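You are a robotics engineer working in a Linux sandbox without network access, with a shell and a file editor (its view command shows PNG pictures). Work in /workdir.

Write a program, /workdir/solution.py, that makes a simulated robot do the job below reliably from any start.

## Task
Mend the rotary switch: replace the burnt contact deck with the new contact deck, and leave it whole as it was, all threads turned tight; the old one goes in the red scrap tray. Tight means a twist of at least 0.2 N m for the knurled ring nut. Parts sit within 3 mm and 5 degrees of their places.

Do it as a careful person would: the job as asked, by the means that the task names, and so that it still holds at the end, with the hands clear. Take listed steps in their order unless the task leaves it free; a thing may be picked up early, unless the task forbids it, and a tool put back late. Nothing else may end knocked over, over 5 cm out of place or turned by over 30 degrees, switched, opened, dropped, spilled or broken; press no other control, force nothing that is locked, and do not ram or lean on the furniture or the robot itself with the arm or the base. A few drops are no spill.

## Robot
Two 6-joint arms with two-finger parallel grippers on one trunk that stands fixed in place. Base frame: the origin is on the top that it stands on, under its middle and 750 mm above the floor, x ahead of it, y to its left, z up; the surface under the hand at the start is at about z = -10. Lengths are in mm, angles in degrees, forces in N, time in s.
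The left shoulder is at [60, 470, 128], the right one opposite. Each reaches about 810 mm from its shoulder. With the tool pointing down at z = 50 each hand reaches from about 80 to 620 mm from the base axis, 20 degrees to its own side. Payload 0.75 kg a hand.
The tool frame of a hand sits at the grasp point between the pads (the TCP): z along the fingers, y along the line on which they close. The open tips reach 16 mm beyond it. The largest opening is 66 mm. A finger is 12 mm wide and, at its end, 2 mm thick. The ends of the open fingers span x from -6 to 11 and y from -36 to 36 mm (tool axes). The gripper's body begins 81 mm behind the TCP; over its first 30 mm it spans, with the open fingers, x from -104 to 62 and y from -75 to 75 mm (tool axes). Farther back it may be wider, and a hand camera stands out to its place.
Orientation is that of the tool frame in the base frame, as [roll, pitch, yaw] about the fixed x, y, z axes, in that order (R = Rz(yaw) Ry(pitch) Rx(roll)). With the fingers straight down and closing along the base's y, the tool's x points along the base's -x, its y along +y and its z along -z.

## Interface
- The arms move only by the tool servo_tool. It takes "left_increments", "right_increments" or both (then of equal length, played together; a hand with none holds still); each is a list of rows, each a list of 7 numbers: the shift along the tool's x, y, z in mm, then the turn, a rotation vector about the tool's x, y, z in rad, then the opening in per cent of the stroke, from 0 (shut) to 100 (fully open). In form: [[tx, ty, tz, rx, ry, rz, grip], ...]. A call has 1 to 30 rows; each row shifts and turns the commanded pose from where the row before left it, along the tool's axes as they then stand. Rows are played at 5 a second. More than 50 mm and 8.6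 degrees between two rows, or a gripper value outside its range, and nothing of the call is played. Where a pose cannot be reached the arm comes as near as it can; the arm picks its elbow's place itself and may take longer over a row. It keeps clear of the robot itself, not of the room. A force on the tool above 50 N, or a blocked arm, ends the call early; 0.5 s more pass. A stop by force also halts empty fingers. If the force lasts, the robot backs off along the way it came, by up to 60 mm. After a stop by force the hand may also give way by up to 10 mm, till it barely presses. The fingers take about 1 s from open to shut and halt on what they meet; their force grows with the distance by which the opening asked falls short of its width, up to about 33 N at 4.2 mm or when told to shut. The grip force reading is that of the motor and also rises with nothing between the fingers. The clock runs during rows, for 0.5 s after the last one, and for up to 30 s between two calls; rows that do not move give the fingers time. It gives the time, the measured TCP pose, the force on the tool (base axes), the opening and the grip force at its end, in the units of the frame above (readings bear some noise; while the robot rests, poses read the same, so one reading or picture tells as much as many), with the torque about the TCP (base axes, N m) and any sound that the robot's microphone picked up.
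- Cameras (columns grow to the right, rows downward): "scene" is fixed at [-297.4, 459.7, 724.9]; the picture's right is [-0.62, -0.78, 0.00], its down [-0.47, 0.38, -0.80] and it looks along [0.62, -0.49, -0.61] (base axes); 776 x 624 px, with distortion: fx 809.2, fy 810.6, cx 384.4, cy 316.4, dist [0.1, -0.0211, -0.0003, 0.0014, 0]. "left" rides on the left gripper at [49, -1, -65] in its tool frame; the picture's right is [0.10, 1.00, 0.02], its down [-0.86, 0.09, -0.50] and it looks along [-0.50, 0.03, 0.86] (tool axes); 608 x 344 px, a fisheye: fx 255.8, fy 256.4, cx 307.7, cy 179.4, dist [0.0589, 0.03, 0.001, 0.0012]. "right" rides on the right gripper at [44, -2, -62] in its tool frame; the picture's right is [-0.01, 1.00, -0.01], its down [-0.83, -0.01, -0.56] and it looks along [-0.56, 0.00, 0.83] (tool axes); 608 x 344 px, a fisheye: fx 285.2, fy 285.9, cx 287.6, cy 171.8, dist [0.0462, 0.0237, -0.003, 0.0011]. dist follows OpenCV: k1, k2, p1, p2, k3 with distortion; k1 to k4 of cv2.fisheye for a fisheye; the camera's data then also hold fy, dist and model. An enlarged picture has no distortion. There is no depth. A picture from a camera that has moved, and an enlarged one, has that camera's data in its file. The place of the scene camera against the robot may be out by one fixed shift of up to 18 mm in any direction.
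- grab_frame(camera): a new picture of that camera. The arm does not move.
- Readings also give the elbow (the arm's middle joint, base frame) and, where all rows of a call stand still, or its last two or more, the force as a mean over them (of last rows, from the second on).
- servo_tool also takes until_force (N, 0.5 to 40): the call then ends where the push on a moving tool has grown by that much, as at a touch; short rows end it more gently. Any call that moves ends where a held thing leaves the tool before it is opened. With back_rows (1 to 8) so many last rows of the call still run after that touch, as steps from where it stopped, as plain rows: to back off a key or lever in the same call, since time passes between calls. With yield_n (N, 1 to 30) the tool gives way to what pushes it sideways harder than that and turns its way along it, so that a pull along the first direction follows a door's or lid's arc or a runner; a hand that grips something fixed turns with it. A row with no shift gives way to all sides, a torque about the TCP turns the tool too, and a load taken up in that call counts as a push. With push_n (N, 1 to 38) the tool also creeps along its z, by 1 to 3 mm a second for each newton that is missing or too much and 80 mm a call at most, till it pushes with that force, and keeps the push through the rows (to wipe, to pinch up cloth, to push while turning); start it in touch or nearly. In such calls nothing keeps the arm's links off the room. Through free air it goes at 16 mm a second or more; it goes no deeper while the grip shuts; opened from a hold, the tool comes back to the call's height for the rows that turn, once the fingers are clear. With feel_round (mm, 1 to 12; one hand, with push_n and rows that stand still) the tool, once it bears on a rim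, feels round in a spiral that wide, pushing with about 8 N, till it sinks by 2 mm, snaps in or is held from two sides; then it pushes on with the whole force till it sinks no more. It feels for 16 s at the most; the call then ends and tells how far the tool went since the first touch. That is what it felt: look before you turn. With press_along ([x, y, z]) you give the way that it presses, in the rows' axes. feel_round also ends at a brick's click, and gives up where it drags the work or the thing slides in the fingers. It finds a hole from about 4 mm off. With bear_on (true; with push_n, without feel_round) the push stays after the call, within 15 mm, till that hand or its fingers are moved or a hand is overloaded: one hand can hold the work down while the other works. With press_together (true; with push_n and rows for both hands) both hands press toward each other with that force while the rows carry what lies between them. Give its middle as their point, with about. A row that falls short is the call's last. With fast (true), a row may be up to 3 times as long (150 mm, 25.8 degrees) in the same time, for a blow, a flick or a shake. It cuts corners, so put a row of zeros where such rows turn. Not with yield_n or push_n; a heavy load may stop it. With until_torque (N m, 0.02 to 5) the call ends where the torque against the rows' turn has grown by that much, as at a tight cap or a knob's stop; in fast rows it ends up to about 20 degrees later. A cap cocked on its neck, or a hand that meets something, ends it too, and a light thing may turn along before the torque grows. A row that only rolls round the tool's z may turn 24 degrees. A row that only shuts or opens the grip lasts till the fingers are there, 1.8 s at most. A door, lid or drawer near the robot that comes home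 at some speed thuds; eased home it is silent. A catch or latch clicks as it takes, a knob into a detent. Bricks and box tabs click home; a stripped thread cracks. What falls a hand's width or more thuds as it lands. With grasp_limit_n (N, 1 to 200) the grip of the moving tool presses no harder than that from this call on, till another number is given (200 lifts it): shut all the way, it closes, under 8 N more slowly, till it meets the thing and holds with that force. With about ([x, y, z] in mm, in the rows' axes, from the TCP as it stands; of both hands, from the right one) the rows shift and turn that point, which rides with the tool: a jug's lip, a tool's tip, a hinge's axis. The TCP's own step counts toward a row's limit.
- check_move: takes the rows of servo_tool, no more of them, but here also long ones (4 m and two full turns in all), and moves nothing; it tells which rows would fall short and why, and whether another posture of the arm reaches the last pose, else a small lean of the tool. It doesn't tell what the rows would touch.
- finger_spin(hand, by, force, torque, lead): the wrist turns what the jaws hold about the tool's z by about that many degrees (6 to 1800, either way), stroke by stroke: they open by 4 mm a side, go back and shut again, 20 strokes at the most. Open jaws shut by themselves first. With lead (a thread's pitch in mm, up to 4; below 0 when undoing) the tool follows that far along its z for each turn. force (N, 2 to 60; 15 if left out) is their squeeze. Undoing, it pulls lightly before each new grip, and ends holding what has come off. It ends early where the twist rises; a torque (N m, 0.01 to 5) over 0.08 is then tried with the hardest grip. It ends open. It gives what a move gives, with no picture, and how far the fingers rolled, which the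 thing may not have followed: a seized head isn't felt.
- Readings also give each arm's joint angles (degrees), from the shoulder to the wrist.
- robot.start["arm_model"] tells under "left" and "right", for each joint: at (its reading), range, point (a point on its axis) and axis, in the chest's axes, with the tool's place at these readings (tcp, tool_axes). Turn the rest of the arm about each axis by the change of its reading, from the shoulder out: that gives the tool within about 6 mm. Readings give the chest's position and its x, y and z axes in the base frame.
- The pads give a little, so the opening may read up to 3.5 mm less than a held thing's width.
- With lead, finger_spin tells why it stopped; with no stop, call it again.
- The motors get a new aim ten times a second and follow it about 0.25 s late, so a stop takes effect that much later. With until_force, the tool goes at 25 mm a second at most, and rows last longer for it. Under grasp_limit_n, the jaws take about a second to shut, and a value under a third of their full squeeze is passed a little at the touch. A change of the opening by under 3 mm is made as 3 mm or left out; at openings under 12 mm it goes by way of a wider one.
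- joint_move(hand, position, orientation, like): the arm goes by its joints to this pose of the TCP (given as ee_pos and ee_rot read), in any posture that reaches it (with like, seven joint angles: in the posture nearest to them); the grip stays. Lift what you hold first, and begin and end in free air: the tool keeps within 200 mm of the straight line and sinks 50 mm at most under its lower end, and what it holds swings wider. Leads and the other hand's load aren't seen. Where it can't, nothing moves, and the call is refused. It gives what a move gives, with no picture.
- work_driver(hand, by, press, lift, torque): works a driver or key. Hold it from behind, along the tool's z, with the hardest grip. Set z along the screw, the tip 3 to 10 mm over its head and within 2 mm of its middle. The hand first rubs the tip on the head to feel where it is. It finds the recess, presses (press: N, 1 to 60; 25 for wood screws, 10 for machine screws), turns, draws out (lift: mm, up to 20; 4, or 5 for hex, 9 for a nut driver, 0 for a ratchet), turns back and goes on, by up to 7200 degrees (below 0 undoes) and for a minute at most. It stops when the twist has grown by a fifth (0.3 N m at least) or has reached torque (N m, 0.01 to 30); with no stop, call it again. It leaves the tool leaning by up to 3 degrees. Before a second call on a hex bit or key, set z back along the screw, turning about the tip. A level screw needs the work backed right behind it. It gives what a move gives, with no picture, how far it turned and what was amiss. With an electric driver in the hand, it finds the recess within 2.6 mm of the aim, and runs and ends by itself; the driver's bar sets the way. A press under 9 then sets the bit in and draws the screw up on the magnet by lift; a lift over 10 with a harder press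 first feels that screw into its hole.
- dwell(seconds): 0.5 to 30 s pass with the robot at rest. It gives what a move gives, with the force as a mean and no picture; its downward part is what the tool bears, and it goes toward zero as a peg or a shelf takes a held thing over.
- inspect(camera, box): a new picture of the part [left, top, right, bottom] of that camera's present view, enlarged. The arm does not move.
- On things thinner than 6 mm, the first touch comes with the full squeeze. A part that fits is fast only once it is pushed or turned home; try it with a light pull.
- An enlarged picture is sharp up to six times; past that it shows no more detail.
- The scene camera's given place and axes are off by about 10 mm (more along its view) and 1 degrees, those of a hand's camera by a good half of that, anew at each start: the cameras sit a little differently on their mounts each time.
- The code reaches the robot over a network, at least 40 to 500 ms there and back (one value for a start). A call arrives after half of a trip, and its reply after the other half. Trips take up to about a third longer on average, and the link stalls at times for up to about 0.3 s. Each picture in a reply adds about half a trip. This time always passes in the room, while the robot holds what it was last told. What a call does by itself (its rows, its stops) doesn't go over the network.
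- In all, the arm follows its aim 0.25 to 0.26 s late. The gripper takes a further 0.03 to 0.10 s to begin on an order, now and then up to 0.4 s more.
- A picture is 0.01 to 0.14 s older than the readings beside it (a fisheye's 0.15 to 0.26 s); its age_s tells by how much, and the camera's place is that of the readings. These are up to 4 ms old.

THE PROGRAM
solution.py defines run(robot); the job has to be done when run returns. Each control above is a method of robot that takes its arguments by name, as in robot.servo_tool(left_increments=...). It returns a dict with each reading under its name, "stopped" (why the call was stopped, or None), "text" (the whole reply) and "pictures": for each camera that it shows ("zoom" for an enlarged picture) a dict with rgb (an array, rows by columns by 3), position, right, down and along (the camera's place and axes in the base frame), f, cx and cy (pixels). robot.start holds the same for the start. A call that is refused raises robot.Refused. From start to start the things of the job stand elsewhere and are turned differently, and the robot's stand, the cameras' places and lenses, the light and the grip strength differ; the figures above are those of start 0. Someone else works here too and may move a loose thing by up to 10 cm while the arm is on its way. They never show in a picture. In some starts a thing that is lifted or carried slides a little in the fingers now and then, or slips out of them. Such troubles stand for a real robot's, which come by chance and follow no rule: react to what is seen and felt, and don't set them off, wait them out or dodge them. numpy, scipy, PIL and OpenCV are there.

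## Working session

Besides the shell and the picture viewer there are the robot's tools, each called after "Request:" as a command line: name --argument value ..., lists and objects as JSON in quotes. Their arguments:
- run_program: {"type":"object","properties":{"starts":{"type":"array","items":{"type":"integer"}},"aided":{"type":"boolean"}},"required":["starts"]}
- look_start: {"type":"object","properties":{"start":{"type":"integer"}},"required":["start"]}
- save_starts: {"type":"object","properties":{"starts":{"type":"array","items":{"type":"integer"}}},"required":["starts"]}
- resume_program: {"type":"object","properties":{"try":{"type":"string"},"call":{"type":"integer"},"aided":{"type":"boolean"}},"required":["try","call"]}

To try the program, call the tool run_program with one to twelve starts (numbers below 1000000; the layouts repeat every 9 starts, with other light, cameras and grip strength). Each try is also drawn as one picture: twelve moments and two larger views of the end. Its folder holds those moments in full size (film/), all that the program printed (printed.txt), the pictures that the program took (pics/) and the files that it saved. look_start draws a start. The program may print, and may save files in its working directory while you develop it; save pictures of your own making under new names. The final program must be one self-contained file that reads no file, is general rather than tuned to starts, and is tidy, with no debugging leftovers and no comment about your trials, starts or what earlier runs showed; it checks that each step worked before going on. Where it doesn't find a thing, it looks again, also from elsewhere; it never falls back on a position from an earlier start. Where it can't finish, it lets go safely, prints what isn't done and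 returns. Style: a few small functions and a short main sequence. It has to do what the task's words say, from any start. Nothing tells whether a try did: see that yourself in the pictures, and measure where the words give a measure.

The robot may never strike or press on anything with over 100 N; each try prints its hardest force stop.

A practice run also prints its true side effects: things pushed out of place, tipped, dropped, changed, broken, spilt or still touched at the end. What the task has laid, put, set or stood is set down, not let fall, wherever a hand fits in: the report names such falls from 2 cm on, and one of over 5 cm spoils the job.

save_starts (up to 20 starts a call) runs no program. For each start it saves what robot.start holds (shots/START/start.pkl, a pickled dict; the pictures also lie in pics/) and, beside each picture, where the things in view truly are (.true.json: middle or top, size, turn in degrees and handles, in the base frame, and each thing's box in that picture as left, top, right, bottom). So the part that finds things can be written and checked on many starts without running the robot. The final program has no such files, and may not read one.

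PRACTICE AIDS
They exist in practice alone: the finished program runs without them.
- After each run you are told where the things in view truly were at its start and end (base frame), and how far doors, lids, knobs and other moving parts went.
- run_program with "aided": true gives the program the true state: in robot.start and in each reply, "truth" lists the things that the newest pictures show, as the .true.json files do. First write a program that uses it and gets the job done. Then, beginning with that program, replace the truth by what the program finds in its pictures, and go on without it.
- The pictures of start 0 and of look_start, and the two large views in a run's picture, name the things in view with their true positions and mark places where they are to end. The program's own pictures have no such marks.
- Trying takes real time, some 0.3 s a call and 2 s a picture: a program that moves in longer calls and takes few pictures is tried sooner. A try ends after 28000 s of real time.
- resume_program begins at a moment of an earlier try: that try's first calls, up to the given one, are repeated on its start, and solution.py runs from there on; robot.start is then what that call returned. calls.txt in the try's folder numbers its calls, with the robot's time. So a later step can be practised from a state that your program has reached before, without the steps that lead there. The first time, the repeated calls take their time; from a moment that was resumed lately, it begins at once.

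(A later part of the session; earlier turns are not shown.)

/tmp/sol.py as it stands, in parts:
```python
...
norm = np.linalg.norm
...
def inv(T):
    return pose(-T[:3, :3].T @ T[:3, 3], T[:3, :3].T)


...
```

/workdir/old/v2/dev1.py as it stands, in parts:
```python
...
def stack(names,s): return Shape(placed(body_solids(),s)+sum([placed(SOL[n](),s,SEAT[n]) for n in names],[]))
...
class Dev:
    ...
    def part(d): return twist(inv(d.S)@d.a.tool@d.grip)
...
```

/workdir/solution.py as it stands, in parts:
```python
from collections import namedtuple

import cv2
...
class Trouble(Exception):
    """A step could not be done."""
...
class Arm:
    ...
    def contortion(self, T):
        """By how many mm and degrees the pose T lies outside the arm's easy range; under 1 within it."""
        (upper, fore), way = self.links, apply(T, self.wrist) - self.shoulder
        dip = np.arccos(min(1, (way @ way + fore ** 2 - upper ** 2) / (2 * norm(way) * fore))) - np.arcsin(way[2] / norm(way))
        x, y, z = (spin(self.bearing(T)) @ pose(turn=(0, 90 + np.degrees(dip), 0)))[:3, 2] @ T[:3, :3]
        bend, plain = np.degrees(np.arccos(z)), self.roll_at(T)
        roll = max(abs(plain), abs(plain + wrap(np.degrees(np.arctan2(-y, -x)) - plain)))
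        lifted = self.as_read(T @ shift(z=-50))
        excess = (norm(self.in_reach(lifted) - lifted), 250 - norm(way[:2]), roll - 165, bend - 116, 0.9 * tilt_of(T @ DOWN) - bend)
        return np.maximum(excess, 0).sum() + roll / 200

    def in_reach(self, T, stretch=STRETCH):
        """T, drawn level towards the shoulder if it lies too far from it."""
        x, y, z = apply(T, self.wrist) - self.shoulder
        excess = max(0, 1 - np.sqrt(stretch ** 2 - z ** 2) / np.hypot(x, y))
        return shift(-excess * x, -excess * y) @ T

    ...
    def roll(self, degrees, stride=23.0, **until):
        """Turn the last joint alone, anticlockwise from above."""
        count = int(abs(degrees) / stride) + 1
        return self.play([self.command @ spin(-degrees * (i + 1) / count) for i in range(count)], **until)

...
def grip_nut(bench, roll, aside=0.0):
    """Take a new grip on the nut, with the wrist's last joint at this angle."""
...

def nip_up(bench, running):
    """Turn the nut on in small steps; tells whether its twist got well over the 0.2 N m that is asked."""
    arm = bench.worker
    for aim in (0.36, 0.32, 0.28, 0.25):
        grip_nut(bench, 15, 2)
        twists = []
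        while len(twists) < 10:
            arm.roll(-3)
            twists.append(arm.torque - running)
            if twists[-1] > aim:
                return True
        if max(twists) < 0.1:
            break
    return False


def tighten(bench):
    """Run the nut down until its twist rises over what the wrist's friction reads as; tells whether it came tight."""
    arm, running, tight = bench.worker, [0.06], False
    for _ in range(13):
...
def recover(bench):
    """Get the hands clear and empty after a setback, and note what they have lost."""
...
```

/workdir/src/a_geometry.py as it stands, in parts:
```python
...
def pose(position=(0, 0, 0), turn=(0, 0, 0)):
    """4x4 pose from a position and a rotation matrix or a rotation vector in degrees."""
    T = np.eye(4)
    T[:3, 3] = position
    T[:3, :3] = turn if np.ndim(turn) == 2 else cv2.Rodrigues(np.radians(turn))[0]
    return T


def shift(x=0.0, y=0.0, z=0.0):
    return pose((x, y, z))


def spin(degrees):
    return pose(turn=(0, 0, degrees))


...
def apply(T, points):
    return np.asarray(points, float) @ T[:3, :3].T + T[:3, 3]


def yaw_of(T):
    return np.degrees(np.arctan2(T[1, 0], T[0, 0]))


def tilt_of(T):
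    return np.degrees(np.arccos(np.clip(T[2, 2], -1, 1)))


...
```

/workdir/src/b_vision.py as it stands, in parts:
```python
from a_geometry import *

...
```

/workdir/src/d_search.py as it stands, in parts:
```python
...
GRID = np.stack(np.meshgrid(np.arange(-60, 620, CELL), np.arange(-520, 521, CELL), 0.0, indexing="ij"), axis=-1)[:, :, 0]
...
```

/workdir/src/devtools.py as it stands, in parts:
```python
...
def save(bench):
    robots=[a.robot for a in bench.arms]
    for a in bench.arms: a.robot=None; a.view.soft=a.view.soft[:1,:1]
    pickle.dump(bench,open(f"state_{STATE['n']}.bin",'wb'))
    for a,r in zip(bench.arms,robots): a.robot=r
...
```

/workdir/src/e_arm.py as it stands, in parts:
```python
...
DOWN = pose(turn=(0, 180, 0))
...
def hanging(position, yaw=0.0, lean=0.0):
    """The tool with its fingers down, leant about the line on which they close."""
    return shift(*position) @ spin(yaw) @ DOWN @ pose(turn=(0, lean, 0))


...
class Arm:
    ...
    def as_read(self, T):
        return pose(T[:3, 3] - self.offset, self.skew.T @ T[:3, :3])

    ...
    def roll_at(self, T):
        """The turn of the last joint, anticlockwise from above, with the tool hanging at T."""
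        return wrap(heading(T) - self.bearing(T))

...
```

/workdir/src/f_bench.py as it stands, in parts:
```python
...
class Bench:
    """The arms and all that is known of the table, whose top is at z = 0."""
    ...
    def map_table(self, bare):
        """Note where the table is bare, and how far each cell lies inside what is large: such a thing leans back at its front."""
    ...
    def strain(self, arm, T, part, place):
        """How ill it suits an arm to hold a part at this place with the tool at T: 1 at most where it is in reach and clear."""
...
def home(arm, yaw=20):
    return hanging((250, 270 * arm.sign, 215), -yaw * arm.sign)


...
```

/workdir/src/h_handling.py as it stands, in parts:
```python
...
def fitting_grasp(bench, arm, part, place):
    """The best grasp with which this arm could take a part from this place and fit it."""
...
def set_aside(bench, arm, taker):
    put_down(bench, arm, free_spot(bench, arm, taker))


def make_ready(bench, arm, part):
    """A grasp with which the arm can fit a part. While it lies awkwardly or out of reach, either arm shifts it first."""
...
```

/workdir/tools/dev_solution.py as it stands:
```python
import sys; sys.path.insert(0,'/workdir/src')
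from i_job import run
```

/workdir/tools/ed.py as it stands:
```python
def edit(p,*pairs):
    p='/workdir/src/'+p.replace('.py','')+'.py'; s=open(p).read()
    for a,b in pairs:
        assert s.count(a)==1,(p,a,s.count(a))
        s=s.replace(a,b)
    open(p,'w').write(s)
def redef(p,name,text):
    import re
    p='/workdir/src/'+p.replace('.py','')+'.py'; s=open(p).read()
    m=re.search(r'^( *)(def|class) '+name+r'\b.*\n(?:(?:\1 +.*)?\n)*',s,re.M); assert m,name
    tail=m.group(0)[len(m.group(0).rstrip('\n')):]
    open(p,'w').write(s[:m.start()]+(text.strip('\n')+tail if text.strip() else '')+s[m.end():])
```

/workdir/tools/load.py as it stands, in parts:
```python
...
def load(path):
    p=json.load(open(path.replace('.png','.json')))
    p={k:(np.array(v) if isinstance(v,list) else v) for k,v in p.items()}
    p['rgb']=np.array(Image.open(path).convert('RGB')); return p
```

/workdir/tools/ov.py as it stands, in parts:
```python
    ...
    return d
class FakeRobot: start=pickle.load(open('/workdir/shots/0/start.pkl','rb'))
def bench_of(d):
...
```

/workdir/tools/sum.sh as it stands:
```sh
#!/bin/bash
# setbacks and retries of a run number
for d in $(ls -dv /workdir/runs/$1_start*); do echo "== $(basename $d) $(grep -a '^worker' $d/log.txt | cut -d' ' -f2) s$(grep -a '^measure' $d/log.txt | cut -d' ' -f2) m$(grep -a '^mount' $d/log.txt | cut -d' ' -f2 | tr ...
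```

View /workdir/runs/046_start86/film.png

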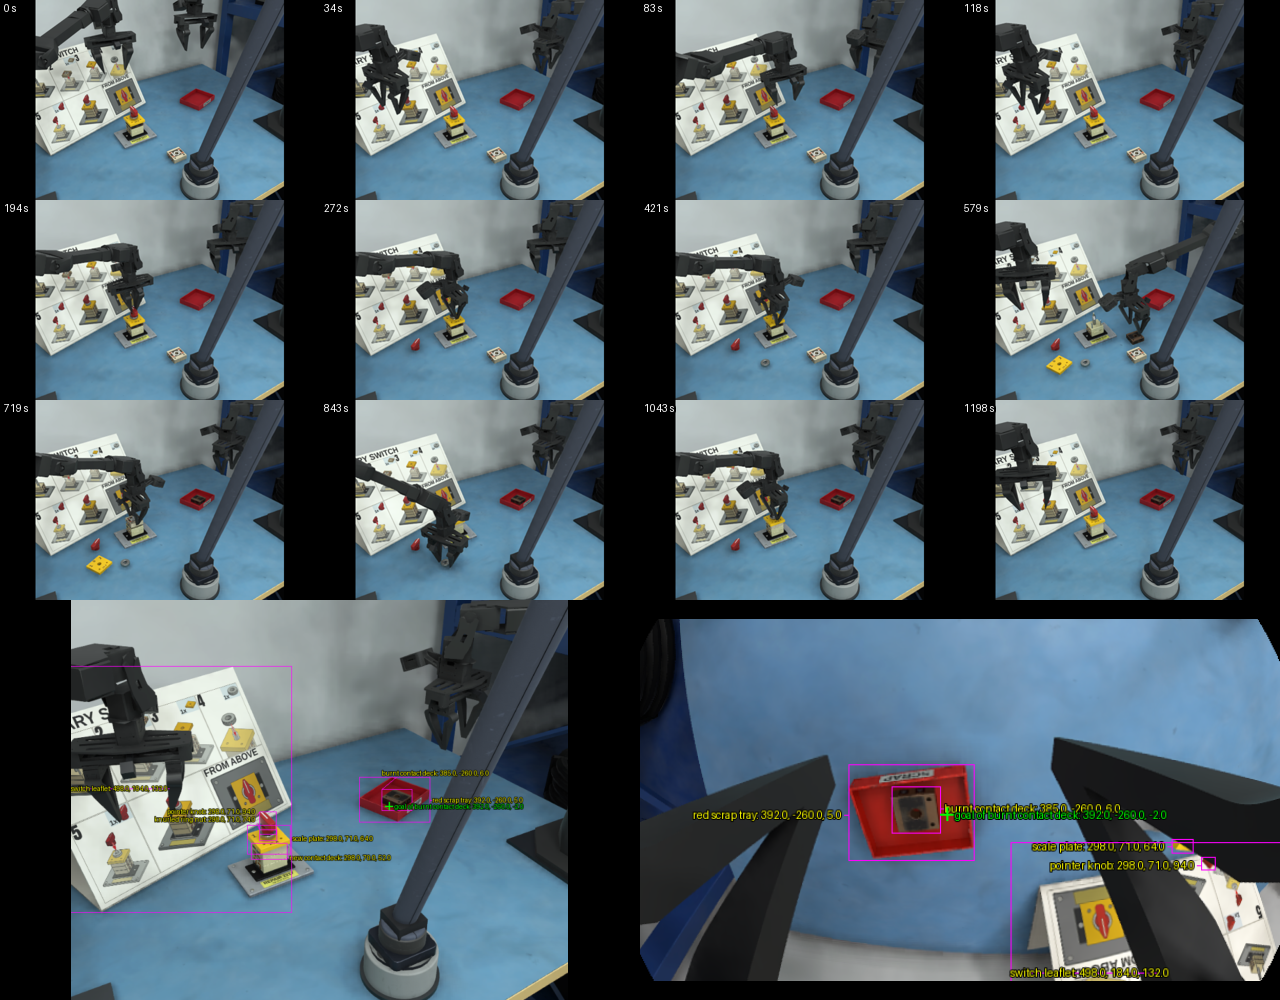

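```bash
cd /workdir && cat tools/leaf.py && cat tools/dev_drop.py tools/dev_move.py && ls tools
```

```text
from ov import *
import json
def tr(run):
    f=open(f'/workdir/runs/{run}/trace.bin','rb'); out=[]
    while True:
        try: out.append(pickle.load(f))
        except EOFError: return out
def leaflet(k):
    t=[t for t in json.load(open(glob.glob(f'/workdir/shots/{k%9}/pics/*left*.true.json')[0]))['things']+json.load(open(glob.glob(f'/workdir/shots/{k%9}/pics/*scene*.true.json')[0]))['things'] if 'leaf' in t['name']]
    t=t[0] if t else dict(centre=[533,47,132],yaw=-95,size=[440,201,278])
    w,d,h=t['size']; P=pose(t['centre'])@spin(t['yaw'])
    return apply(P,[(x,-d/2+(z+h/2)*.49,z) for x in np.linspace(-w/2,w/2,90) for z in np.linspace(-h/2,h/2,60)])
from scipy.spatial import cKDTree
if __name__=='__main__':
 for pat in sys.argv[1:]:
  for dd in sorted(glob.glob(f'/workdir/runs/{pat}*')):
    run=dd.split('/')[-1]; tree=cKDTree(leaflet(int(run.split('start')[1]))); R=[]
    hand=Shape([prism(rect(x0,x1,-y,y),z-50,z,GREY) for x0,x1,y,z in HAND]).outline()
    for t in tr(run):
        pts=np.r_[hand,finger_shape(t['width']).outline()]
        if t['load'] and ('deck' in t['load'] or 'plate' in t['load']): pts=np.r_[pts,Shape([prism(block(25,25),5,20,GREY)]).outline()]
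        b=(1e9,)
        for T in t['poses']:
            d=tree.query(apply(T,pts[::3]),distance_upper_bound=40)[0]; i=d.argmin()
            if d[i]<b[0]: b=(d[i],t['n'],t['side'][0],t['by2'],t['by3'],t['load'],T[:3,3].round(),pts[::3][i].round())
        R.append(b)
    R.sort(key=lambda r:r[0]); seen=set(); print(run)
    for r in R:
        if r[0]<16 and r[2:6] not in seen and len(seen)<4: seen.add(r[2:6]); print('    %.0f'%r[0],*r[1:])
import sys; sys.path.insert(0,'/workdir/src')
import i_job, devtools, numpy as np
def run(robot):
    devtools.DROP.update(p=0.16,left=6,rng=np.random.default_rng(int(abs(sum(robot.start['left_ee_pos']))*100)+0),parts=None)
    i_job.run(robot)
import sys; sys.path.insert(0,'/workdir/src')
import i_job, devtools, numpy as np
def run(robot):
    devtools.MOVE.update(p=0.75,rng=np.random.default_rng(int(abs(sum(robot.start['left_ee_pos']))*100)+0))
    i_job.run(robot)
ba.py
build.py
calib.py
calib2.py
calib3.py
calib4.py
calib5.py
dev_drop.py
dev_move.py
dev_resume.py
dev_solution.py
downs.py
ed.py
ends.py
evalprint.py
evalrec.py
flow.sh
jd.py
leaf.py
load.py
maps.py
mont.py
nut.py
ov.py
plot.py
resume_body.py
seg.sh
show.py
slides.py
stiff.py
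sum.sh
t_hunt.py
tries.py
truth.py
```

```bash
cd /workdir/tools && cat > synth.py <<'E'
"""Plan the whole job on made-up layouts; report the worst costs."""
from ov import *
import h_handling as H
class R: start=pickle.load(open('/workdir/shots/0/start.pkl','rb'))
def inside(P,hx,hy):
    q=np.abs(apply(inv(P),GRID)); return (q[...,0]<hx)&(q[...,1]<hy)
def layout(rng):
    while True:
        S=shift(rng.uniform(220,365),rng.uniform(-70,130))@spin(rng.uniform(-112,-68))
        D=shift(rng.uniform(100,290),rng.uniform(-220,20))@spin(rng.uniform(-180,180))
        T=shift(rng.uniform(220,470),rng.uniform(-390,-110))@spin(rng.uniform(-135,-55))
        L=S@shift(rng.uniform(-120,40),rng.uniform(160,290))@spin(rng.uniform(-12,18))
        m=[inside(S,64,50),inside(D,30,30),inside(T,66,52),inside(L,220,100),norm(GRID,axis=-1)<75]
        if (np.sum(m,axis=0)>1).any() or norm((D-S)[:2,3])<125 or norm((D-T)[:2,3])<150: continue
        return S,D,T,L,m
def trial(seed):
    rng=np.random.default_rng(seed); S,D,T,L,m=layout(rng)
    b=Bench(R); b.switch=S; b.deck.place=D; b.tray.place=T
    for a in b.arms: a.offset=np.array([0,0,10.]); a.reading=a.as_read(home(a))
    bases=(GRID[...,0]<190)&(np.abs(GRID[...,1])>345)
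    b.map_table(~(m[0]|inside(D,25,25)|m[2]|inside(L@shift(0,100),230,200)|(norm(GRID,axis=-1)<55)|bases))
    arm=b.worker=min(b.arms,key=lambda a:norm(S[:3,3]-a.shoulder)); out=[]
    def pick(bench,p,g):
        out.append((g.cost,f'pick {p.name} {g.arm.side[0]} t{tilt_of(p.place@g.pose@DOWN):.0f}')); g.arm.reading=g.arm.as_read(p.place@g.pose); b.stack.pop(p,None); p.place=None; g.arm.load,g.arm.grip=p,inv(g.pose)
    def put_down(bench,a,P):
        p=a.load; out.append((b.strain(a,P@inv(a.grip),p,P),f'down {p.name} {P[:2,3].round()}')); p.place=P; a.load=None
    H.pick,H.put_down=pick,put_down
    try:
        for p in (b.knob,b.nut,b.plate):
            p.place=b.switch@b.stack[p]; pick(b,p,fitting_grasp(b,arm,p,p.place)); H.set_aside(b,arm,arm)
        p=b.burnt; p.place=b.switch@b.stack[p]; a=min(b.arms,key=lambda a:norm(T[:3,3]-a.shoulder))
        pick(b,p,H.make_ready(b,a,p))
        over=min((hanging((0,0,0),y) for y in (90,270)),key=lambda X:abs(a.roll_at(T@X)))
        tray=b.tray.place; b.tray.place=None
        put_down(b,a,shift(*T[:2,3],4)@spin(yaw_of(T@over@a.grip))); b.tray.place=tray
        for p in (b.deck,b.plate,b.nut,b.knob):
            pick(b,p,H.make_ready(b,arm,p)); b.stack[p]=shift(z=p.seat); arm.load=None
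    except Trouble as e: out.append((999,str(e)))
    f=lambda P:f'{P[0,3]:.0f},{P[1,3]:.0f},{yaw_of(P):.0f}'
    return f'{seed} S {f(S)} D {f(D)} T {f(T)} L {f(inv(S)@L)} {arm.side[0]} n{len(out)} '+' | '.join(f'{c:.1f} {t}' for c,t in out if c>3)
if __name__=='__main__':
    from multiprocessing import Pool
    with Pool(2) as P:
        for l in P.imap(trial,range(int(sys.argv[1]),int(sys.argv[2]))): print(l,flush=True)
E
export OMP_NUM_THREADS=1 OPENBLAS_NUM_THREADS=1; time python synth.py 0 60
```

```text
0 S 344,-63,-80 D 133,-13,15 T 295,-272,-133 L -100,247,7 r n12 
1 S 294,120,-106 D 280,-145,-28 T 427,-275,-91 L -116,258,4 l n16 
2 S 258,-10,-76 D 117,-76,82 T 267,-375,-113 L -15,233,-7 r n12 22.4 down burnt deck [ 267. -375.]
3 S 232,-23,-77 D 211,-197,-24 T 340,-345,-76 L -102,211,4 r n12 
4 S 357,32,-69 D 115,-74,-44 T 420,-341,-65 L -33,277,2 l n14 
5 S 337,92,-89 D 154,-207,-42 T 322,-377,-131 L 40,245,-5 l n16 
6 S 298,-1,-96 D 171,17,48 T 389,-298,-81 L -100,167,14 r n12 
7 S 294,104,-96 D 214,-206,-40 T 301,-348,-70 L -59,287,6 l n16 
8 S 267,127,-98 D 250,-11,-39 T 329,-286,-126 L -43,191,-4 l n14 
9 S 348,113,-81 D 205,2,-148 T 313,-220,-97 L 7,185,-10 l n14 
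10 S 295,-6,-100 D 215,-140,64 T 259,-320,-65 L -24,194,-8 r n12 
11 S 239,30,-86 D 105,-184,154 T 238,-354,-59 L -20,208,3 l n14 39.5 down burnt deck [ 238. -354.]
12 S 256,119,-104 D 134,-136,-97 T 388,-358,-63 L 17,160,4 l n16 
13 S 345,101,-76 D 150,-201,161 T 373,-389,-62 L 38,197,12 l n16 
14 S 314,77,-94 D 196,-165,54 T 463,-306,-98 L 23,232,1 l n16 
15 S 320,93,-97 D 109,-83,-127 T 400,-293,-98 L 36,262,13 l n14 
16 S 242,68,-70 D 287,-61,-121 T 319,-312,-59 L -72,233,0 l n12 
17 S 343,-38,-87 D 170,-168,-41 T 327,-219,-76 L -118,193,6 r n12 
18 S 278,73,-100 D 116,13,23 T 381,-228,-97 L -100,201,10 l n16 
19 S 281,115,-100 D 111,-145,79 T 415,-239,-110 L 27,281,1 l n16 
20 S 322,53,-91 D 156,0,-150 T 256,-284,-114 L -21,250,9 l n14 
21 S 333,51,-81 D 117,-69,173 T 326,-359,-58 L -12,186,8 l n14 
22 S 326,-51,-81 D 164,-116,-107 T 392,-228,-133 L -96,255,-8 r n12 
23 S 321,58,-106 D 122,-63,127 T 270,-329,-78 L -45,214,-2 l n14 
24 S 357,-64,-77 D 214,-210,-60 T 315,-341,-84 L -50,253,-1 r n12 
25 S 271,87,-106 D 203,-77,104 T 290,-274,-105 L -98,248,5 l n14 
26 S 360,34,-103 D 149,-88,125 T 304,-137,-116 L 27,255,16 l n14 
27 S 321,-7,-107 D 161,3,104 T 223,-334,-112 L 31,212,-7 r n12 41.6 down burnt deck [ 223. -334.]
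28 S 344,107,-78 D 106,-208,-61 T 439,-124,-92 L 6,203,13 l n16 
29 S 227,31,-89 D 150,-189,-173 T 318,-284,-133 L -82,262,7 l n14 
30 S 357,90,-73 D 174,-120,-21 T 263,-268,-125 L -18,191,2 l n16 
31 S 351,-56,-82 D 190,-57,-166 T 233,-341,-57 L -72,237,18 r n12 36.0 down burnt deck [ 233. -341.]
32 S 307,113,-94 D 205,-121,-125 T 230,-325,-86 L 25,161,2 l n16 27.1 down burnt deck [ 230. -325.]
33 S 284,44,-72 D 148,-79,-51 T 409,-238,-119 L -37,191,-11 l n12 
34 S 262,74,-112 D 263,-80,-173 T 384,-279,-87 L -44,198,-0 l n16 3.1 pick new deck l t45
35 S 362,2,-112 D 108,-213,29 T 364,-362,-81 L -94,213,-2 l n14 8.3 pick knob l t0
36 S 325,-6,-95 D 194,-88,130 T 438,-302,-124 L -99,167,-3 r n12 
37 S 322,62,-109 D 234,-143,-18 T 465,-372,-120 L -103,270,9 l n16 
38 S 239,47,-88 D 231,-137,-78 T 415,-313,-125 L -72,173,4 l n14 
39 S 293,38,-106 D 158,-81,105 T 258,-326,-60 L -13,259,8 l n12 4.0 down burnt deck [ 258. -326.]
40 S 326,69,-71 D 111,-54,152 T 339,-295,-87 L -3,175,-9 l n14 
41 S 358,84,-106 D 257,-16,-54 T 348,-221,-108 L -21,255,14 l n14 
42 S 332,18,-74 D 232,-197,171 T 410,-170,-125 L -48,208,16 l n14 
43 S 270,31,-99 D 179,-121,-146 T 367,-369,-89 L -107,230,14 l n14 
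44 S 363,59,-89 D 122,-1,-60 T 418,-137,-119 L 36,276,5 l n14 
45 S 303,36,-78 D 254,-98,101 T 419,-223,-102 L -13,242,13 l n14 
46 S 313,26,-90 D 229,-207,84 T 383,-138,-85 L 39,225,10 l n14 
47 S 328,81,-92 D 120,12,-65 T 270,-150,-94 L -91,258,12 l n16 
48 S 275,71,-73 D 129,-160,-54 T 458,-370,-98 L -74,271,15 l n16 
49 S 342,46,-74 D 229,-17,-92 T 234,-231,-130 L -92,260,4 l n14 
50 S 337,18,-72 D 136,-121,-29 T 378,-250,-115 L 17,227,-5 l n14 
51 S 357,-9,-101 D 142,-31,-102 T 421,-185,-101 L -41,278,12 r n12 
52 S 309,45,-89 D 101,-88,169 T 320,-386,-115 L 31,276,2 l n14 
53 S 340,55,-91 D 227,-74,4 T 337,-365,-129 L 24,228,12 l n14 
54 S 233,39,-69 D 143,-141,120 T 392,-295,-76 L 0,183,-8 l n14 
55 S 265,48,-86 D 134,-145,97 T 304,-260,-109 L 14,201,6 l n14 
56 S 310,23,-89 D 272,-136,-107 T 374,-278,-74 L -5,226,13 l n14 
57 S 319,24,-75 D 165,-125,-124 T 327,-187,-112 L -66,184,2 l n14 
58 S 265,106,-101 D 140,-17,-129 T 296,-351,-93 L 28,229,-4 l n14 
59 S 236,31,-77 D 120,-162,-140 T 307,-292,-120 L -100,276,12 l n14 
real	1m32.813s
user	3m3.012s
sys	0m0.159s
```

```bash
cd /workdir/tools && export OMP_NUM_THREADS=1 OPENBLAS_NUM_THREADS=1; time python synth.py 60 380 > /tmp/synth.txt; sed -E 's/[0-9.]+ down burnt deck \[ ?2[0-9][0-9]\. +-3[0-9][0-9]\.\]//' /tmp/synth.txt | grep -E "n[0-9]+ +[|0-9]" ; awk '{print $11}' /tmp/synth.txt | sort | uniq -c
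```

```text
64 S 357,35,-109 D 161,-14,-150 T 466,-215,-123 L -115,214,5 l n14 3.1 down burnt deck [ 466. -215.]
101 S 357,2,-77 D 212,-149,152 T 437,-288,-57 L -84,265,8 l n14 5.9 pick knob l t0
108 S 344,56,-107 D 167,-162,-153 T 339,-140,-100 L -21,229,5 l n16 4.3 down burnt deck [ 339. -140.]
114 S 252,-14,-89 D 102,-200,107 T 469,-359,-77 L -64,173,2 r n12 10.0 down burnt deck [ 469. -359.]
131 S 314,50,-89 D 128,-200,175 T 443,-228,-84 L 21,262,9 l n16 3.3 down burnt deck [ 443. -228.]
139 S 280,46,-106 D 114,8,-149 T 413,-326,-65 L 1,170,-8 l n12 4.6 down burnt deck [ 413. -326.]
154 S 305,62,-103 D 138,-2,-152 T 351,-145,-63 L -85,213,17 l n14 4.1 down burnt deck [ 351. -145.]
159 S 341,20,-101 D 287,-145,-10 T 235,-298,-92 L -8,242,3 l n14 4.5 down burnt deck [ 235. -298.]
214 S 234,14,-110 D 272,-108,118 T 461,-384,-99 L -9,262,-6 l n14 6.0 down burnt deck [ 461. -384.]
227 S 285,-6,-96 D 141,-138,-9 T 359,-168,-88 L -66,239,11 r n12 3.7 down burnt deck [ 359. -168.]
275 S 323,57,-103 D 197,-121,83 T 422,-282,-132 L 0,249,4 l n16 3.6 down burnt deck [ 422. -282.]
320 S 338,70,-103 D 222,-135,-110 T 371,-163,-98 L 4,210,16 l n16 3.9 down burnt deck [ 371. -163.]
330 S 354,-1,-80 D 181,-49,-155 T 384,-202,-90 L -100,264,9 r n12 4.8 pick knob r t0
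332 S 239,83,-99 D 225,-154,-70 T 470,-333,-96 L -1,265,-8 l n16 11.3 down burnt deck [ 470. -333.]
336 S 357,-4,-70 D 110,-120,3 T 380,-379,-111 L -86,168,10 r n12 3.4 pick knob r t0
377 S 266,3,-102 D 140,-168,25 T 288,-257,-57 L -6,257,-4 l n14 5.2 down burnt deck [ 288. -257.]
     88 n12
    133 n14
     99 n16
real	8m28.978s
user	16m45.881s
sys	0m0.474s
```

```bash
cd /workdir/tools && python - <<'E'
from ed import *
redef('i_job','nip_up','''
def nip_up(bench, running):
    """Turn the nut on in small steps; tells whether its twist got well over the 0.2 N m that is asked."""
    arm = bench.worker
    for aim in (0.36, 0.32, 0.28, 0.25):
        grip_nut(bench, 15, 2)
        twists = []
        while len(twists) < 10:
            arm.roll(-3)
            twists.append(arm.torque - running)
            log('     ramp', arm.torque)
            if twists[-1] > aim:
                log('  tight', arm.torque, running, aim)
                print(f"The ring nut took a twist of {twists[-1]:.2f} N m.")
                return True
        if max(twists) < 0.1:
            break
    return False
''')
redef('i_job','persist','''
def describe(step, *parts):
    return " the ".join([step.__name__.replace("_", " "), *(part.name for part in parts)])


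def persist(bench, step, *parts):
    """Do a step; after a setback, take it up again from how things then stand."""
    for attempt in range(10):
        try:
            log('STEP', step.__name__, *[part.name for part in parts])
            import devtools; devtools.save(bench)  # DEV
            if attempt:
                recover(bench)
            return step(bench, *parts)
        except Setback as setback:
            log('SETBACK', setback)
            print(f"Setback in trying to {describe(step, *parts)}: {setback}.")
    raise Trouble(f"every try to {describe(step, *parts)} has failed")
''')
redef('i_job','run','''
def run(robot):
    import devtools; robot = devtools.Log(robot)  # DEV
    bench = Bench(robot)
    devtools.STATE['bench'] = bench  # DEV
    steps = [(take_off, bench.knob), (take_off, bench.nut), (take_off, bench.plate), (scrap, bench.burnt),
             (put_on, bench.deck), (put_on, bench.plate), (screw_on, bench.nut), (put_on, bench.knob)]
    try:
        persist(bench, survey)
        while steps:
            persist(bench, *steps[0])
            del steps[0]
        print("The switch is mended.")
    except Exception as trouble:
        import traceback; log(traceback.format_exc())  # DEV
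        print(f"Stopped: {trouble}. Still to do: {', '.join(describe(*step) for step in steps)}.")
    try:
        persist(bench, stand_down)
    except Exception as trouble:
        import traceback; log(traceback.format_exc())  # DEV
        print(f"The hands are not clear: {trouble}.")
''')
edit('e_arm',("""        lifted = self.as_read(T @ shift(z=-50))
        excess = (norm(self.in_reach(lifted) - lifted), 250 - norm(way[:2]), roll - 165, bend - 116, 0.9 * tilt_of(T @ DOWN) - bend)
""","""        lifted, lean = self.as_read(T @ shift(z=-50)), tilt_of(T @ DOWN)
        excess = (norm(self.in_reach(lifted) - lifted), 250 - norm(way[:2]), roll - 165, bend - 116, 0.9 * lean - bend)
"""))
edit('a_geometry',("from collections import namedtuple\n",'''"""Mend the rotary switch: strip the spindle, scrap the burnt contact deck, fit the new one and build the switch up again.

Parts are found by fitting simple solid models to the hand cameras' pictures. The steps of the job are at the end.
"""
from collections import namedtuple
'''))
E
cd /workdir && cp tools/dev_solution.py solution.py && python -c "import sys; sys.path.insert(0,'src'); import i_job"
```

```text
(no output)
```

Request:
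run_program --starts '[1001,2002,3003,4004,5005,6006,7007,8008,9009,10010,11011,12012]' --aided true

```text
start 1001: the program ran to its end; ended at 790 s after 629 calls; force stops 0; side effects: none; picture: runs/047_start1001/film.png
truly, at the start (base frame, mm): new contact deck middle [242.0, -172.0, -1.0], turned -74.0 degrees; scale plate middle [307.0, -19.0, 60.0], turned -104.0 degrees; knurled ring nut middle [307.0, -19.0, 70.0], turned -162.0 degrees; pointer knob middle [308.0, -19.0, 89.0], turned -104.0 degrees; burnt contact deck middle [307.0, -19.0, 48.0], turned -104.0 degrees; red scrap tray top [246.0, -361.0, -5.0], turned -79.0 degrees; switch leaflet middle [533.0, 47.0, 132.0], turned -95.0 degrees; red scrap tray middle [246.0, -361.0, 2.0], turned -79.0 degrees
truly, at the end (base frame, mm): new contact deck middle [308.0, -19.0, 48.0], turned -104.0 degrees; scale plate middle [308.0, -19.0, 60.0], turned -104.0 degrees; knurled ring nut middle [307.0, -19.0, 69.0], turned 0.0 degrees; pointer knob middle [308.0, -19.0, 89.0], turned -103.0 degrees; burnt contact deck middle [241.0, -362.0, 3.0], turned -169.0 degrees; red scrap tray top [246.0, -361.0, -5.0], turned -79.0 degrees; red scrap tray middle [246.0, -361.0, 2.0], turned -79.0 degrees; switch leaflet middle [533.0, 47.0, 132.0], turned -95.0 degrees
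The ring nut took a twist of 0.40 N m.
The switch is mended.

start 2002: the program ran to its end; ended at 895 s after 678 calls; force stops 0; side effects: none; picture: runs/047_start2002/film.png
truly, at the start (base frame, mm): new contact deck middle [176.0, -25.0, 2.0], turned -53.0 degrees; scale plate middle [240.0, 93.0, 66.0], turned -76.0 degrees; knurled ring nut middle [240.0, 93.0, 77.0], turned 163.0 degrees; pointer knob middle [240.0, 94.0, 97.0], turned -76.0 degrees; burnt contact deck middle [240.0, 93.0, 54.0], turned -76.0 degrees; red scrap tray top [369.0, -160.0, -2.0], turned -91.0 degrees; switch leaflet middle [440.0, 226.0, 132.0], turned -71.0 degrees; red scrap tray middle [369.0, -160.0, 5.0], turned -91.0 degrees
truly, at the end (base frame, mm): new contact deck middle [240.0, 93.0, 54.0], turned -77.0 degrees; scale plate middle [240.0, 93.0, 66.0], turned -74.0 degrees; knurled ring nut middle [240.0, 93.0, 76.0], turned 111.0 degrees; pointer knob middle [240.0, 94.0, 97.0], turned -76.0 degrees; burnt contact deck middle [366.0, -169.0, 6.0], turned 177.0 degrees; red scrap tray top [369.0, -160.0, -2.0], turned -91.0 degrees; switch leaflet middle [440.0, 226.0, 132.0], turned -71.0 degrees; red scrap tray middle [369.0, -160.0, 5.0], turned -91.0 degrees
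The ring nut took a twist of 0.51 N m.
The switch is mended.

start 3003: the program ran to its end; ended at 893 s after 702 calls; force stops 0; side effects: none; picture: runs/047_start3003/film.png
truly, at the start (base frame, mm): new contact deck middle [200.0, -138.0, 4.0], turned -80.0 degrees; scale plate middle [310.0, 11.0, 64.0], turned -101.0 degrees; knurled ring nut middle [310.0, 11.0, 73.0], turned 38.0 degrees; pointer knob middle [311.0, 11.0, 93.0], turned -101.0 degrees; burnt contact deck middle [310.0, 11.0, 52.0], turned -101.0 degrees; red scrap tray top [435.0, -273.0, 0.0], turned -128.0 degrees; switch leaflet middle [477.0, 76.0, 134.0], turned -100.0 degrees; red scrap tray middle [435.0, -273.0, 8.0], turned -128.0 degrees
truly, at the end (base frame, mm): new contact deck middle [311.0, 10.0, 52.0], turned -101.0 degrees; scale plate middle [311.0, 10.0, 64.0], turned -101.0 degrees; knurled ring nut middle [310.0, 11.0, 73.0], turned -158.0 degrees; pointer knob middle [311.0, 11.0, 93.0], turned -101.0 degrees; burnt contact deck middle [437.0, -273.0, 8.0], turned 142.0 degrees; red scrap tray top [435.0, -273.0, 0.0], turned -128.0 degrees; red scrap tray middle [435.0, -273.0, 8.0], turned -128.0 degrees; switch leaflet middle [477.0, 76.0, 134.0], turned -100.0 degrees
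The ring nut took a twist of 0.38 N m.
The switch is mended.

start 4004: the program ran to its end; ended at 979 s after 745 calls; force stops 0; side effects: none; picture: runs/047_start4004/film.png
truly, at the start (base frame, mm): new contact deck middle [248.0, -45.0, 1.0], turned -114.0 degrees; scale plate middle [292.0, 84.0, 61.0], turned -87.0 degrees; knurled ring nut middle [292.0, 84.0, 72.0], turned -58.0 degrees; pointer knob middle [293.0, 84.0, 90.0], turned -87.0 degrees; burnt contact deck middle [292.0, 84.0, 49.0], turned -87.0 degrees; red scrap tray top [411.0, -163.0, -3.0], turned -88.0 degrees; switch leaflet middle [485.0, 187.0, 122.0], turned -78.0 degrees; red scrap tray middle [411.0, -163.0, 5.0], turned -88.0 degrees
truly, at the end (base frame, mm): new contact deck middle [292.0, 84.0, 49.0], turned -87.0 degrees; scale plate middle [292.0, 84.0, 61.0], turned -85.0 degrees; knurled ring nut middle [292.0, 84.0, 70.0], turned -53.0 degrees; pointer knob middle [293.0, 84.0, 90.0], turned -87.0 degrees; burnt contact deck middle [413.0, -158.0, 5.0], turned -177.0 degrees; red scrap tray top [411.0, -163.0, -3.0], turned -88.0 degrees; switch leaflet middle [488.0, 188.0, 122.0], turned -78.0 degrees; red scrap tray middle [411.0, -163.0, 5.0], turned -88.0 degrees
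Setback in trying to scrap the burnt deck: stopped in row 4 (left hand): the held thing left the tool; the commanded pose is now the measured one.
The ring nut took a twist of 0.40 N m.
The switch is mended.

start 5005: the program ran to its end; ended at 890 s after 690 calls; force stops 0; side effects: none; picture: runs/047_start5005/film.png
truly, at the start (base frame, mm): new contact deck middle [185.0, -53.0, 2.0], turned -48.0 degrees; scale plate middle [296.0, 90.0, 61.0], turned -84.0 degrees; knurled ring nut middle [296.0, 90.0, 72.0], turned -5.0 degrees; pointer knob middle [297.0, 90.0, 90.0], turned -84.0 degrees; burnt contact deck middle [296.0, 90.0, 50.0], turned -84.0 degrees; red scrap tray top [277.0, -198.0, -2.0], turned -100.0 degrees; red scrap tray middle [277.0, -198.0, 6.0], turned -100.0 degrees; switch leaflet middle [552.0, 61.0, 122.0], turned -89.0 degrees
truly, at the end (base frame, mm): new contact deck middle [296.0, 90.0, 50.0], turned -84.0 degrees; scale plate middle [295.0, 90.0, 61.0], turned -84.0 degrees; knurled ring nut middle [296.0, 90.0, 71.0], turned -36.0 degrees; pointer knob middle [297.0, 90.0, 90.0], turned -84.0 degrees; burnt contact deck middle [278.0, -197.0, 5.0], turned 170.0 degrees; red scrap tray top [277.0, -198.0, -2.0], turned -100.0 degrees; red scrap tray middle [277.0, -198.0, 6.0], turned -100.0 degrees; switch leaflet middle [552.0, 61.0, 122.0], turned -89.0 degrees
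The ring nut took a twist of 0.40 N m.
The switch is mended.

start 6006: the program ran to its end; ended at 990 s after 801 calls; force stops 0; side effects: none; picture: runs/047_start6006/film.png
truly, at the start (base frame, mm): new contact deck middle [114.0, -14.0, 5.0], turned -70.0 degrees; scale plate middle [305.0, 25.0, 65.0], turned -102.0 degrees; knurled ring nut middle [305.0, 25.0, 75.0], turned 155.0 degrees; pointer knob middle [306.0, 25.0, 94.0], turned -102.0 degrees; burnt contact deck middle [305.0, 25.0, 54.0], turned -102.0 degrees; red scrap tray top [335.0, -136.0, 2.0], turned -99.0 degrees; red scrap tray middle [335.0, -136.0, 10.0], turned -99.0 degrees; switch leaflet middle [592.0, 64.0, 121.0], turned -100.0 degrees
truly, at the end (base frame, mm): new contact deck middle [305.0, 25.0, 54.0], turned -102.0 degrees; scale plate middle [305.0, 24.0, 65.0], turned -102.0 degrees; knurled ring nut middle [305.0, 25.0, 75.0], turned -174.0 degrees; pointer knob middle [306.0, 25.0, 94.0], turned -102.0 degrees; burnt contact deck middle [336.0, -145.0, 9.0], turned 170.0 degrees; red scrap tray top [334.0, -139.0, 2.0], turned -99.0 degrees; red scrap tray middle [334.0, -139.0, 10.0], turned -99.0 degrees; switch leaflet middle [592.0, 64.0, 121.0], turned -100.0 degrees
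The ring nut took a twist of 0.39 N m.
The switch is mended.

start 7007: the program ran to its end; ended at 956 s after 739 calls; force stops 0; side effects: none; picture: runs/047_start7007/film.png
truly, at the start (base frame, mm): new contact deck middle [133.0, -4.0, 2.0], turned -87.0 degrees; scale plate middle [298.0, 71.0, 64.0], turned -86.0 degrees; knurled ring nut middle [298.0, 71.0, 75.0], turned -127.0 degrees; pointer knob middle [298.0, 71.0, 94.0], turned -86.0 degrees; burnt contact deck middle [298.0, 71.0, 52.0], turned -86.0 degrees; red scrap tray top [392.0, -260.0, -2.0], turned -68.0 degrees; switch leaflet middle [498.0, 184.0, 132.0], turned -69.0 degrees; red scrap tray middle [392.0, -260.0, 5.0], turned -68.0 degrees
truly, at the end (base frame, mm): new contact deck middle [298.0, 71.0, 52.0], turned -86.0 degrees; scale plate middle [298.0, 71.0, 64.0], turned -86.0 degrees; knurled ring nut middle [298.0, 71.0, 74.0], turned -47.0 degrees; pointer knob middle [298.0, 71.0, 94.0], turned -86.0 degrees; burnt contact deck middle [387.0, -261.0, 6.0], turned -159.0 degrees; red scrap tray top [392.0, -260.0, -2.0], turned -68.0 degrees; red scrap tray middle [392.0, -260.0, 5.0], turned -68.0 degrees; switch leaflet middle [498.0, 184.0, 132.0], turned -69.0 degrees
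Setback in trying to screw on the ring nut: stopped in row 4 (left hand): the held thing left the tool; the commanded pose is now the measured one.
The ring nut took a twist of 0.36 N m.
The switch is mended.

start 8008: the program ran to its end; ended at 1133 s after 686 calls; force stops 0; side effects: none; picture: runs/047_start8008/film.png
truly, at the start (base frame, mm): new contact deck middle [119.0, -58.0, 4.0], turned -100.0 degrees; scale plate middle [326.0, 17.0, 65.0], turned -100.0 degrees; knurled ring nut middle [326.0, 17.0, 76.0], turned 168.0 degrees; pointer knob middle [327.0, 17.0, 94.0], turned -100.0 degrees; burnt contact deck middle [326.0, 17.0, 53.0], turned -100.0 degrees; red scrap tray top [364.0, -237.0, 0.0], turned -105.0 degrees; switch leaflet middle [506.0, 65.0, 134.0], turned -98.0 degrees; red scrap tray middle [364.0, -237.0, 8.0], turned -105.0 degrees
truly, at the end (base frame, mm): new contact deck middle [326.0, 17.0, 53.0], turned -99.0 degrees; scale plate middle [326.0, 18.0, 65.0], turned -98.0 degrees; knurled ring nut middle [326.0, 17.0, 74.0], turned -71.0 degrees; pointer knob middle [327.0, 17.0, 94.0], turned -99.0 degrees; burnt contact deck middle [360.0, -239.0, 8.0], turned 164.0 degrees; red scrap tray top [364.0, -237.0, 0.0], turned -105.0 degrees; red scrap tray middle [364.0, -237.0, 8.0], turned -105.0 degrees; switch leaflet middle [506.0, 65.0, 134.0], turned -98.0 degrees
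The ring nut took a twist of 0.46 N m.
The switch is mended.

start 9009: the program ran to its end; ended at 957 s after 701 calls; force stops 0; side effects: none; picture: runs/047_start9009/film.png
truly, at the start (base frame, mm): new contact deck middle [193.0, -26.0, -2.0], turned -24.0 degrees; scale plate middle [300.0, 106.0, 60.0], turned -82.0 degrees; knurled ring nut middle [300.0, 106.0, 71.0], turned -3.0 degrees; pointer knob middle [301.0, 106.0, 90.0], turned -82.0 degrees; burnt contact deck middle [300.0, 106.0, 48.0], turned -82.0 degrees; red scrap tray top [287.0, -186.0, -6.0], turned -86.0 degrees; switch leaflet middle [494.0, 223.0, 114.0], turned -85.0 degrees; red scrap tray middle [287.0, -186.0, 1.0], turned -86.0 degrees
truly, at the end (base frame, mm): new contact deck middle [301.0, 106.0, 48.0], turned -82.0 degrees; scale plate middle [300.0, 107.0, 60.0], turned -81.0 degrees; knurled ring nut middle [300.0, 106.0, 69.0], turned 65.0 degrees; pointer knob middle [301.0, 106.0, 90.0], turned -82.0 degrees; burnt contact deck middle [286.0, -189.0, 2.0], turned -176.0 degrees; red scrap tray top [287.0, -186.0, -6.0], turned -86.0 degrees; red scrap tray middle [287.0, -186.0, 1.0], turned -86.0 degrees; switch leaflet middle [494.0, 223.0, 114.0], turned -85.0 degrees
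The ring nut took a twist of 0.53 N m.
The switch is mended.

start 10010: the program ran to its end; ended at 840 s after 637 calls; force stops 0; side effects: none; picture: runs/047_start10010/film.png
truly, at the start (base frame, mm): new contact deck middle [242.0, -172.0, -1.0], turned -74.0 degrees; scale plate middle [307.0, -19.0, 60.0], turned -104.0 degrees; knurled ring nut middle [307.0, -19.0, 70.0], turned -162.0 degrees; pointer knob middle [308.0, -19.0, 89.0], turned -104.0 degrees; burnt contact deck middle [307.0, -19.0, 48.0], turned -104.0 degrees; red scrap tray top [246.0, -361.0, -5.0], turned -79.0 degrees; red scrap tray middle [246.0, -361.0, 2.0], turned -79.0 degrees
truly, at the end (base frame, mm): new contact deck middle [308.0, -19.0, 48.0], turned -103.0 degrees; scale plate middle [308.0, -19.0, 60.0], turned -104.0 degrees; knurled ring nut middle [307.0, -19.0, 69.0], turned 13.0 degrees; pointer knob middle [308.0, -19.0, 89.0], turned -104.0 degrees; burnt contact deck middle [239.0, -362.0, 3.0], turned -169.0 degrees; red scrap tray top [246.0, -361.0, -5.0], turned -79.0 degrees; red scrap tray middle [246.0, -361.0, 2.0], turned -79.0 degrees; switch leaflet middle [533.0, 47.0, 132.0], turned -95.0 degrees
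The ring nut took a twist of 0.42 N m.
The switch is mended.

start 11011: the program ran to its end; ended at 1004 s after 787 calls; force stops 0; side effects: none; picture: runs/047_start11011/film.png
truly, at the start (base frame, mm): new contact deck middle [176.0, -25.0, 2.0], turned -53.0 degrees; scale plate middle [240.0, 93.0, 66.0], turned -76.0 degrees; knurled ring nut middle [240.0, 93.0, 77.0], turned 163.0 degrees; pointer knob middle [240.0, 94.0, 97.0], turned -76.0 degrees; burnt contact deck middle [240.0, 93.0, 54.0], turned -76.0 degrees; red scrap tray top [369.0, -160.0, -2.0], turned -91.0 degrees; switch leaflet middle [440.0, 226.0, 132.0], turned -71.0 degrees; red scrap tray middle [369.0, -160.0, 5.0], turned -91.0 degrees
truly, at the end (base frame, mm): new contact deck middle [240.0, 93.0, 54.0], turned -76.0 degrees; scale plate middle [240.0, 94.0, 66.0], turned -77.0 degrees; knurled ring nut middle [240.0, 93.0, 76.0], turned 162.0 degrees; pointer knob middle [240.0, 94.0, 97.0], turned -76.0 degrees; burnt contact deck middle [370.0, -169.0, 6.0], turned 178.0 degrees; red scrap tray top [369.0, -160.0, -2.0], turned -91.0 degrees; switch leaflet middle [440.0, 226.0, 132.0], turned -71.0 degrees; red scrap tray middle [369.0, -160.0, 5.0], turned -91.0 degrees
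Setback in trying to scrap the burnt deck: stopped in row 9 (left hand): the held thing left the tool; the commanded pose is now the measured one.
Setback in trying to screw on the ring nut: the ring nut is not where it was.
The ring nut took a twist of 0.37 N m.
The switch is mended.

start 12012: the program ran to its end; ended at 952 s after 718 calls; force stops 0; side effects: none; picture: runs/047_start12012/film.png
truly, at the start (base frame, mm): new contact deck middle [200.0, -138.0, 4.0], turned -80.0 degrees; scale plate middle [310.0, 11.0, 64.0], turned -101.0 degrees; knurled ring nut middle [310.0, 11.0, 73.0], turned 38.0 degrees; pointer knob middle [311.0, 11.0, 93.0], turned -101.0 degrees; burnt contact deck middle [310.0, 11.0, 52.0], turned -101.0 degrees; red scrap tray top [435.0, -273.0, 0.0], turned -128.0 degrees; switch leaflet middle [477.0, 76.0, 134.0], turned -100.0 degrees; red scrap tray middle [435.0, -273.0, 8.0], turned -128.0 degrees
truly, at the end (base frame, mm): new contact deck middle [310.0, 10.0, 52.0], turned -101.0 degrees; scale plate middle [311.0, 10.0, 64.0], turned -101.0 degrees; knurled ring nut middle [310.0, 11.0, 73.0], turned -153.0 degrees; pointer knob middle [311.0, 11.0, 93.0], turned -101.0 degrees; burnt contact deck middle [440.0, -273.0, 8.0], turned 142.0 degrees; red scrap tray top [435.0, -273.0, 0.0], turned -128.0 degrees; red scrap tray middle [435.0, -273.0, 8.0], turned -128.0 degrees; switch leaflet middle [477.0, 76.0, 134.0], turned -100.0 degrees
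The ring nut took a twist of 0.51 N m.
The switch is mended.
```

```bash
cd /workdir; tools/sum.sh 047 | cut -c1-150; cd tools; python leaf.py 047; cd ..; grep -a "picture" runs/047_start6006/log.txt | grep -ao "#[0-9]* \|tray\[[^]]*\]" | tr -d '\n' | sed 's/#/\n#/g' | grep tray | awk '{k=$2 $3 $4} k!=p{print} {p=k}' | cut -c1-80
```

```text
== 047_start1001 right s1.01 m1.0 1.0   tight 0.45 0.05 0.36 tries 4 snap 14.0
== 047_start2002 left s1.06 m0.99 0.97   tight 0.63 0.13 0.36 tries 4 snap 11.7
== 047_start3003 left s0.99 m1.0 1.0   tight 0.43 0.04 0.36 tries 4 snap 13.6
== 047_start4004 left s0.99 m0.88 1.0   tight 0.44 0.05 0.36 tries 4 snap 27.3
#309 scrap burnt deck | SETBACK stopped in row 4 (left hand): the held thing left the tool; the commanded pose is now the measured one
#309 scrap burnt deck | LOST burnt deck [296.45  82.65 149.93 123.25 131.     0.32]
== 047_start5005 left s0.99 m1.0 1.0   tight 0.47 0.07 0.36 tries 4 snap 31.1
== 047_start6006 left s1.01 m1.0 0.99   tight 0.44 0.05 0.36 tries 6 snap 32.1
== 047_start7007 left s1.04 m0.9 0.99   tight 0.39 0.02 0.36 tries 4 snap 24.7
#530 screw_on ring nut | SETBACK stopped in row 4 (left hand): the held thing left the tool; the commanded pose is now the measured one
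#530 screw_on ring nut | LOST ring nut [185.11 155.61  39.12  89.05 156.13   1.06]
== 047_start8008 left s1.0 m1.0 0.99   tight 0.49 0.04 0.36 tries 4 snap 22.8
== 047_start9009 left s1.02 m1.0 0.98   tight 0.56 0.03 0.36 tries 4 snap 15.4
== 047_start10010 right s1.01 m1.0 0.99   tight 0.48 0.07 0.36 tries 4 snap 28.2
== 047_start11011 left s1.06 m0.98 0.99   tight 0.46 0.09 0.36 tries 4 snap 20.5
#309 scrap burnt deck | SETBACK stopped in row 9 (left hand): the held thing left the tool; the commanded pose is now the measured one
#309 scrap burnt deck | LOST burnt deck [240.4   89.31 123.31 110.8  141.74  -0.14]
#554 screw_on ring nut | SETBACK the ring nut is not where it was
== 047_start12012 left s0.98 m0.99 0.99   tight 0.55 0.04 0.36 tries 4 snap 9.9
047_start1001
047_start10010
047_start11011
    3 288 l let_go put_down None [297. 199.   3.] [ 19.  62. -45.]
    3 287 l put_down set_aside scale plate [297. 199.   3.] [ 20.  62. -45.]
    7 503 l close_on pick None [295. 198.   4.] [ 16.  54. -28.]
    9 500 l reach close_on None [296. 198.   8.] [ 16.  54. -28.]
047_start12012
    11 295 l reach close_on None [312.  13.  57.] [-112.  -19. -108.]
047_start2002
    14 531 l close_on pick None [273. 238.   4.] [-16.  62. -45.]
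    15 243 l put_down set_aside ring nut [271. 238.   5.] [ 20.  62. -45.]
    15 244 l let_go put_down None [271. 238.   5.] [ 20.  62. -45.]
    15 527 l reach close_on None [273. 239.   8.] [-16.  62. -45.]
047_start3003
    6 473 l close_on pick None [331. 221.   4.] [-112.  -19. -108.]
    7 466 l reach close_on None [332. 220.   6.] [-112.  -19. -108.]
    12 463 l reach hover None [333. 218.  21.] [-112.  -19. -108.]
    13 459 l travel hover None [331. 216.  26.] [-112.  -19. -108.]
047_start4004
    1 344 l reach hover None [388.  71.  28.] [ 66.   7. -55.]
    2 348 l reach close_on None [390.  71.  27.] [ 66.   7. -55.]
    4 350 l close_on pick None [392.  67.  33.] [ 66.   7. -55.]
    4 351 l pick make_ready burnt deck [392.  67.  33.] [ 66.   7. -55.]
047_start5005
047_start6006
047_start7007
047_start8008
047_start9009
#4 tray[335.0, -136.0, 10.0]
#339 tray[334.0, -139.0, 10.0]
```

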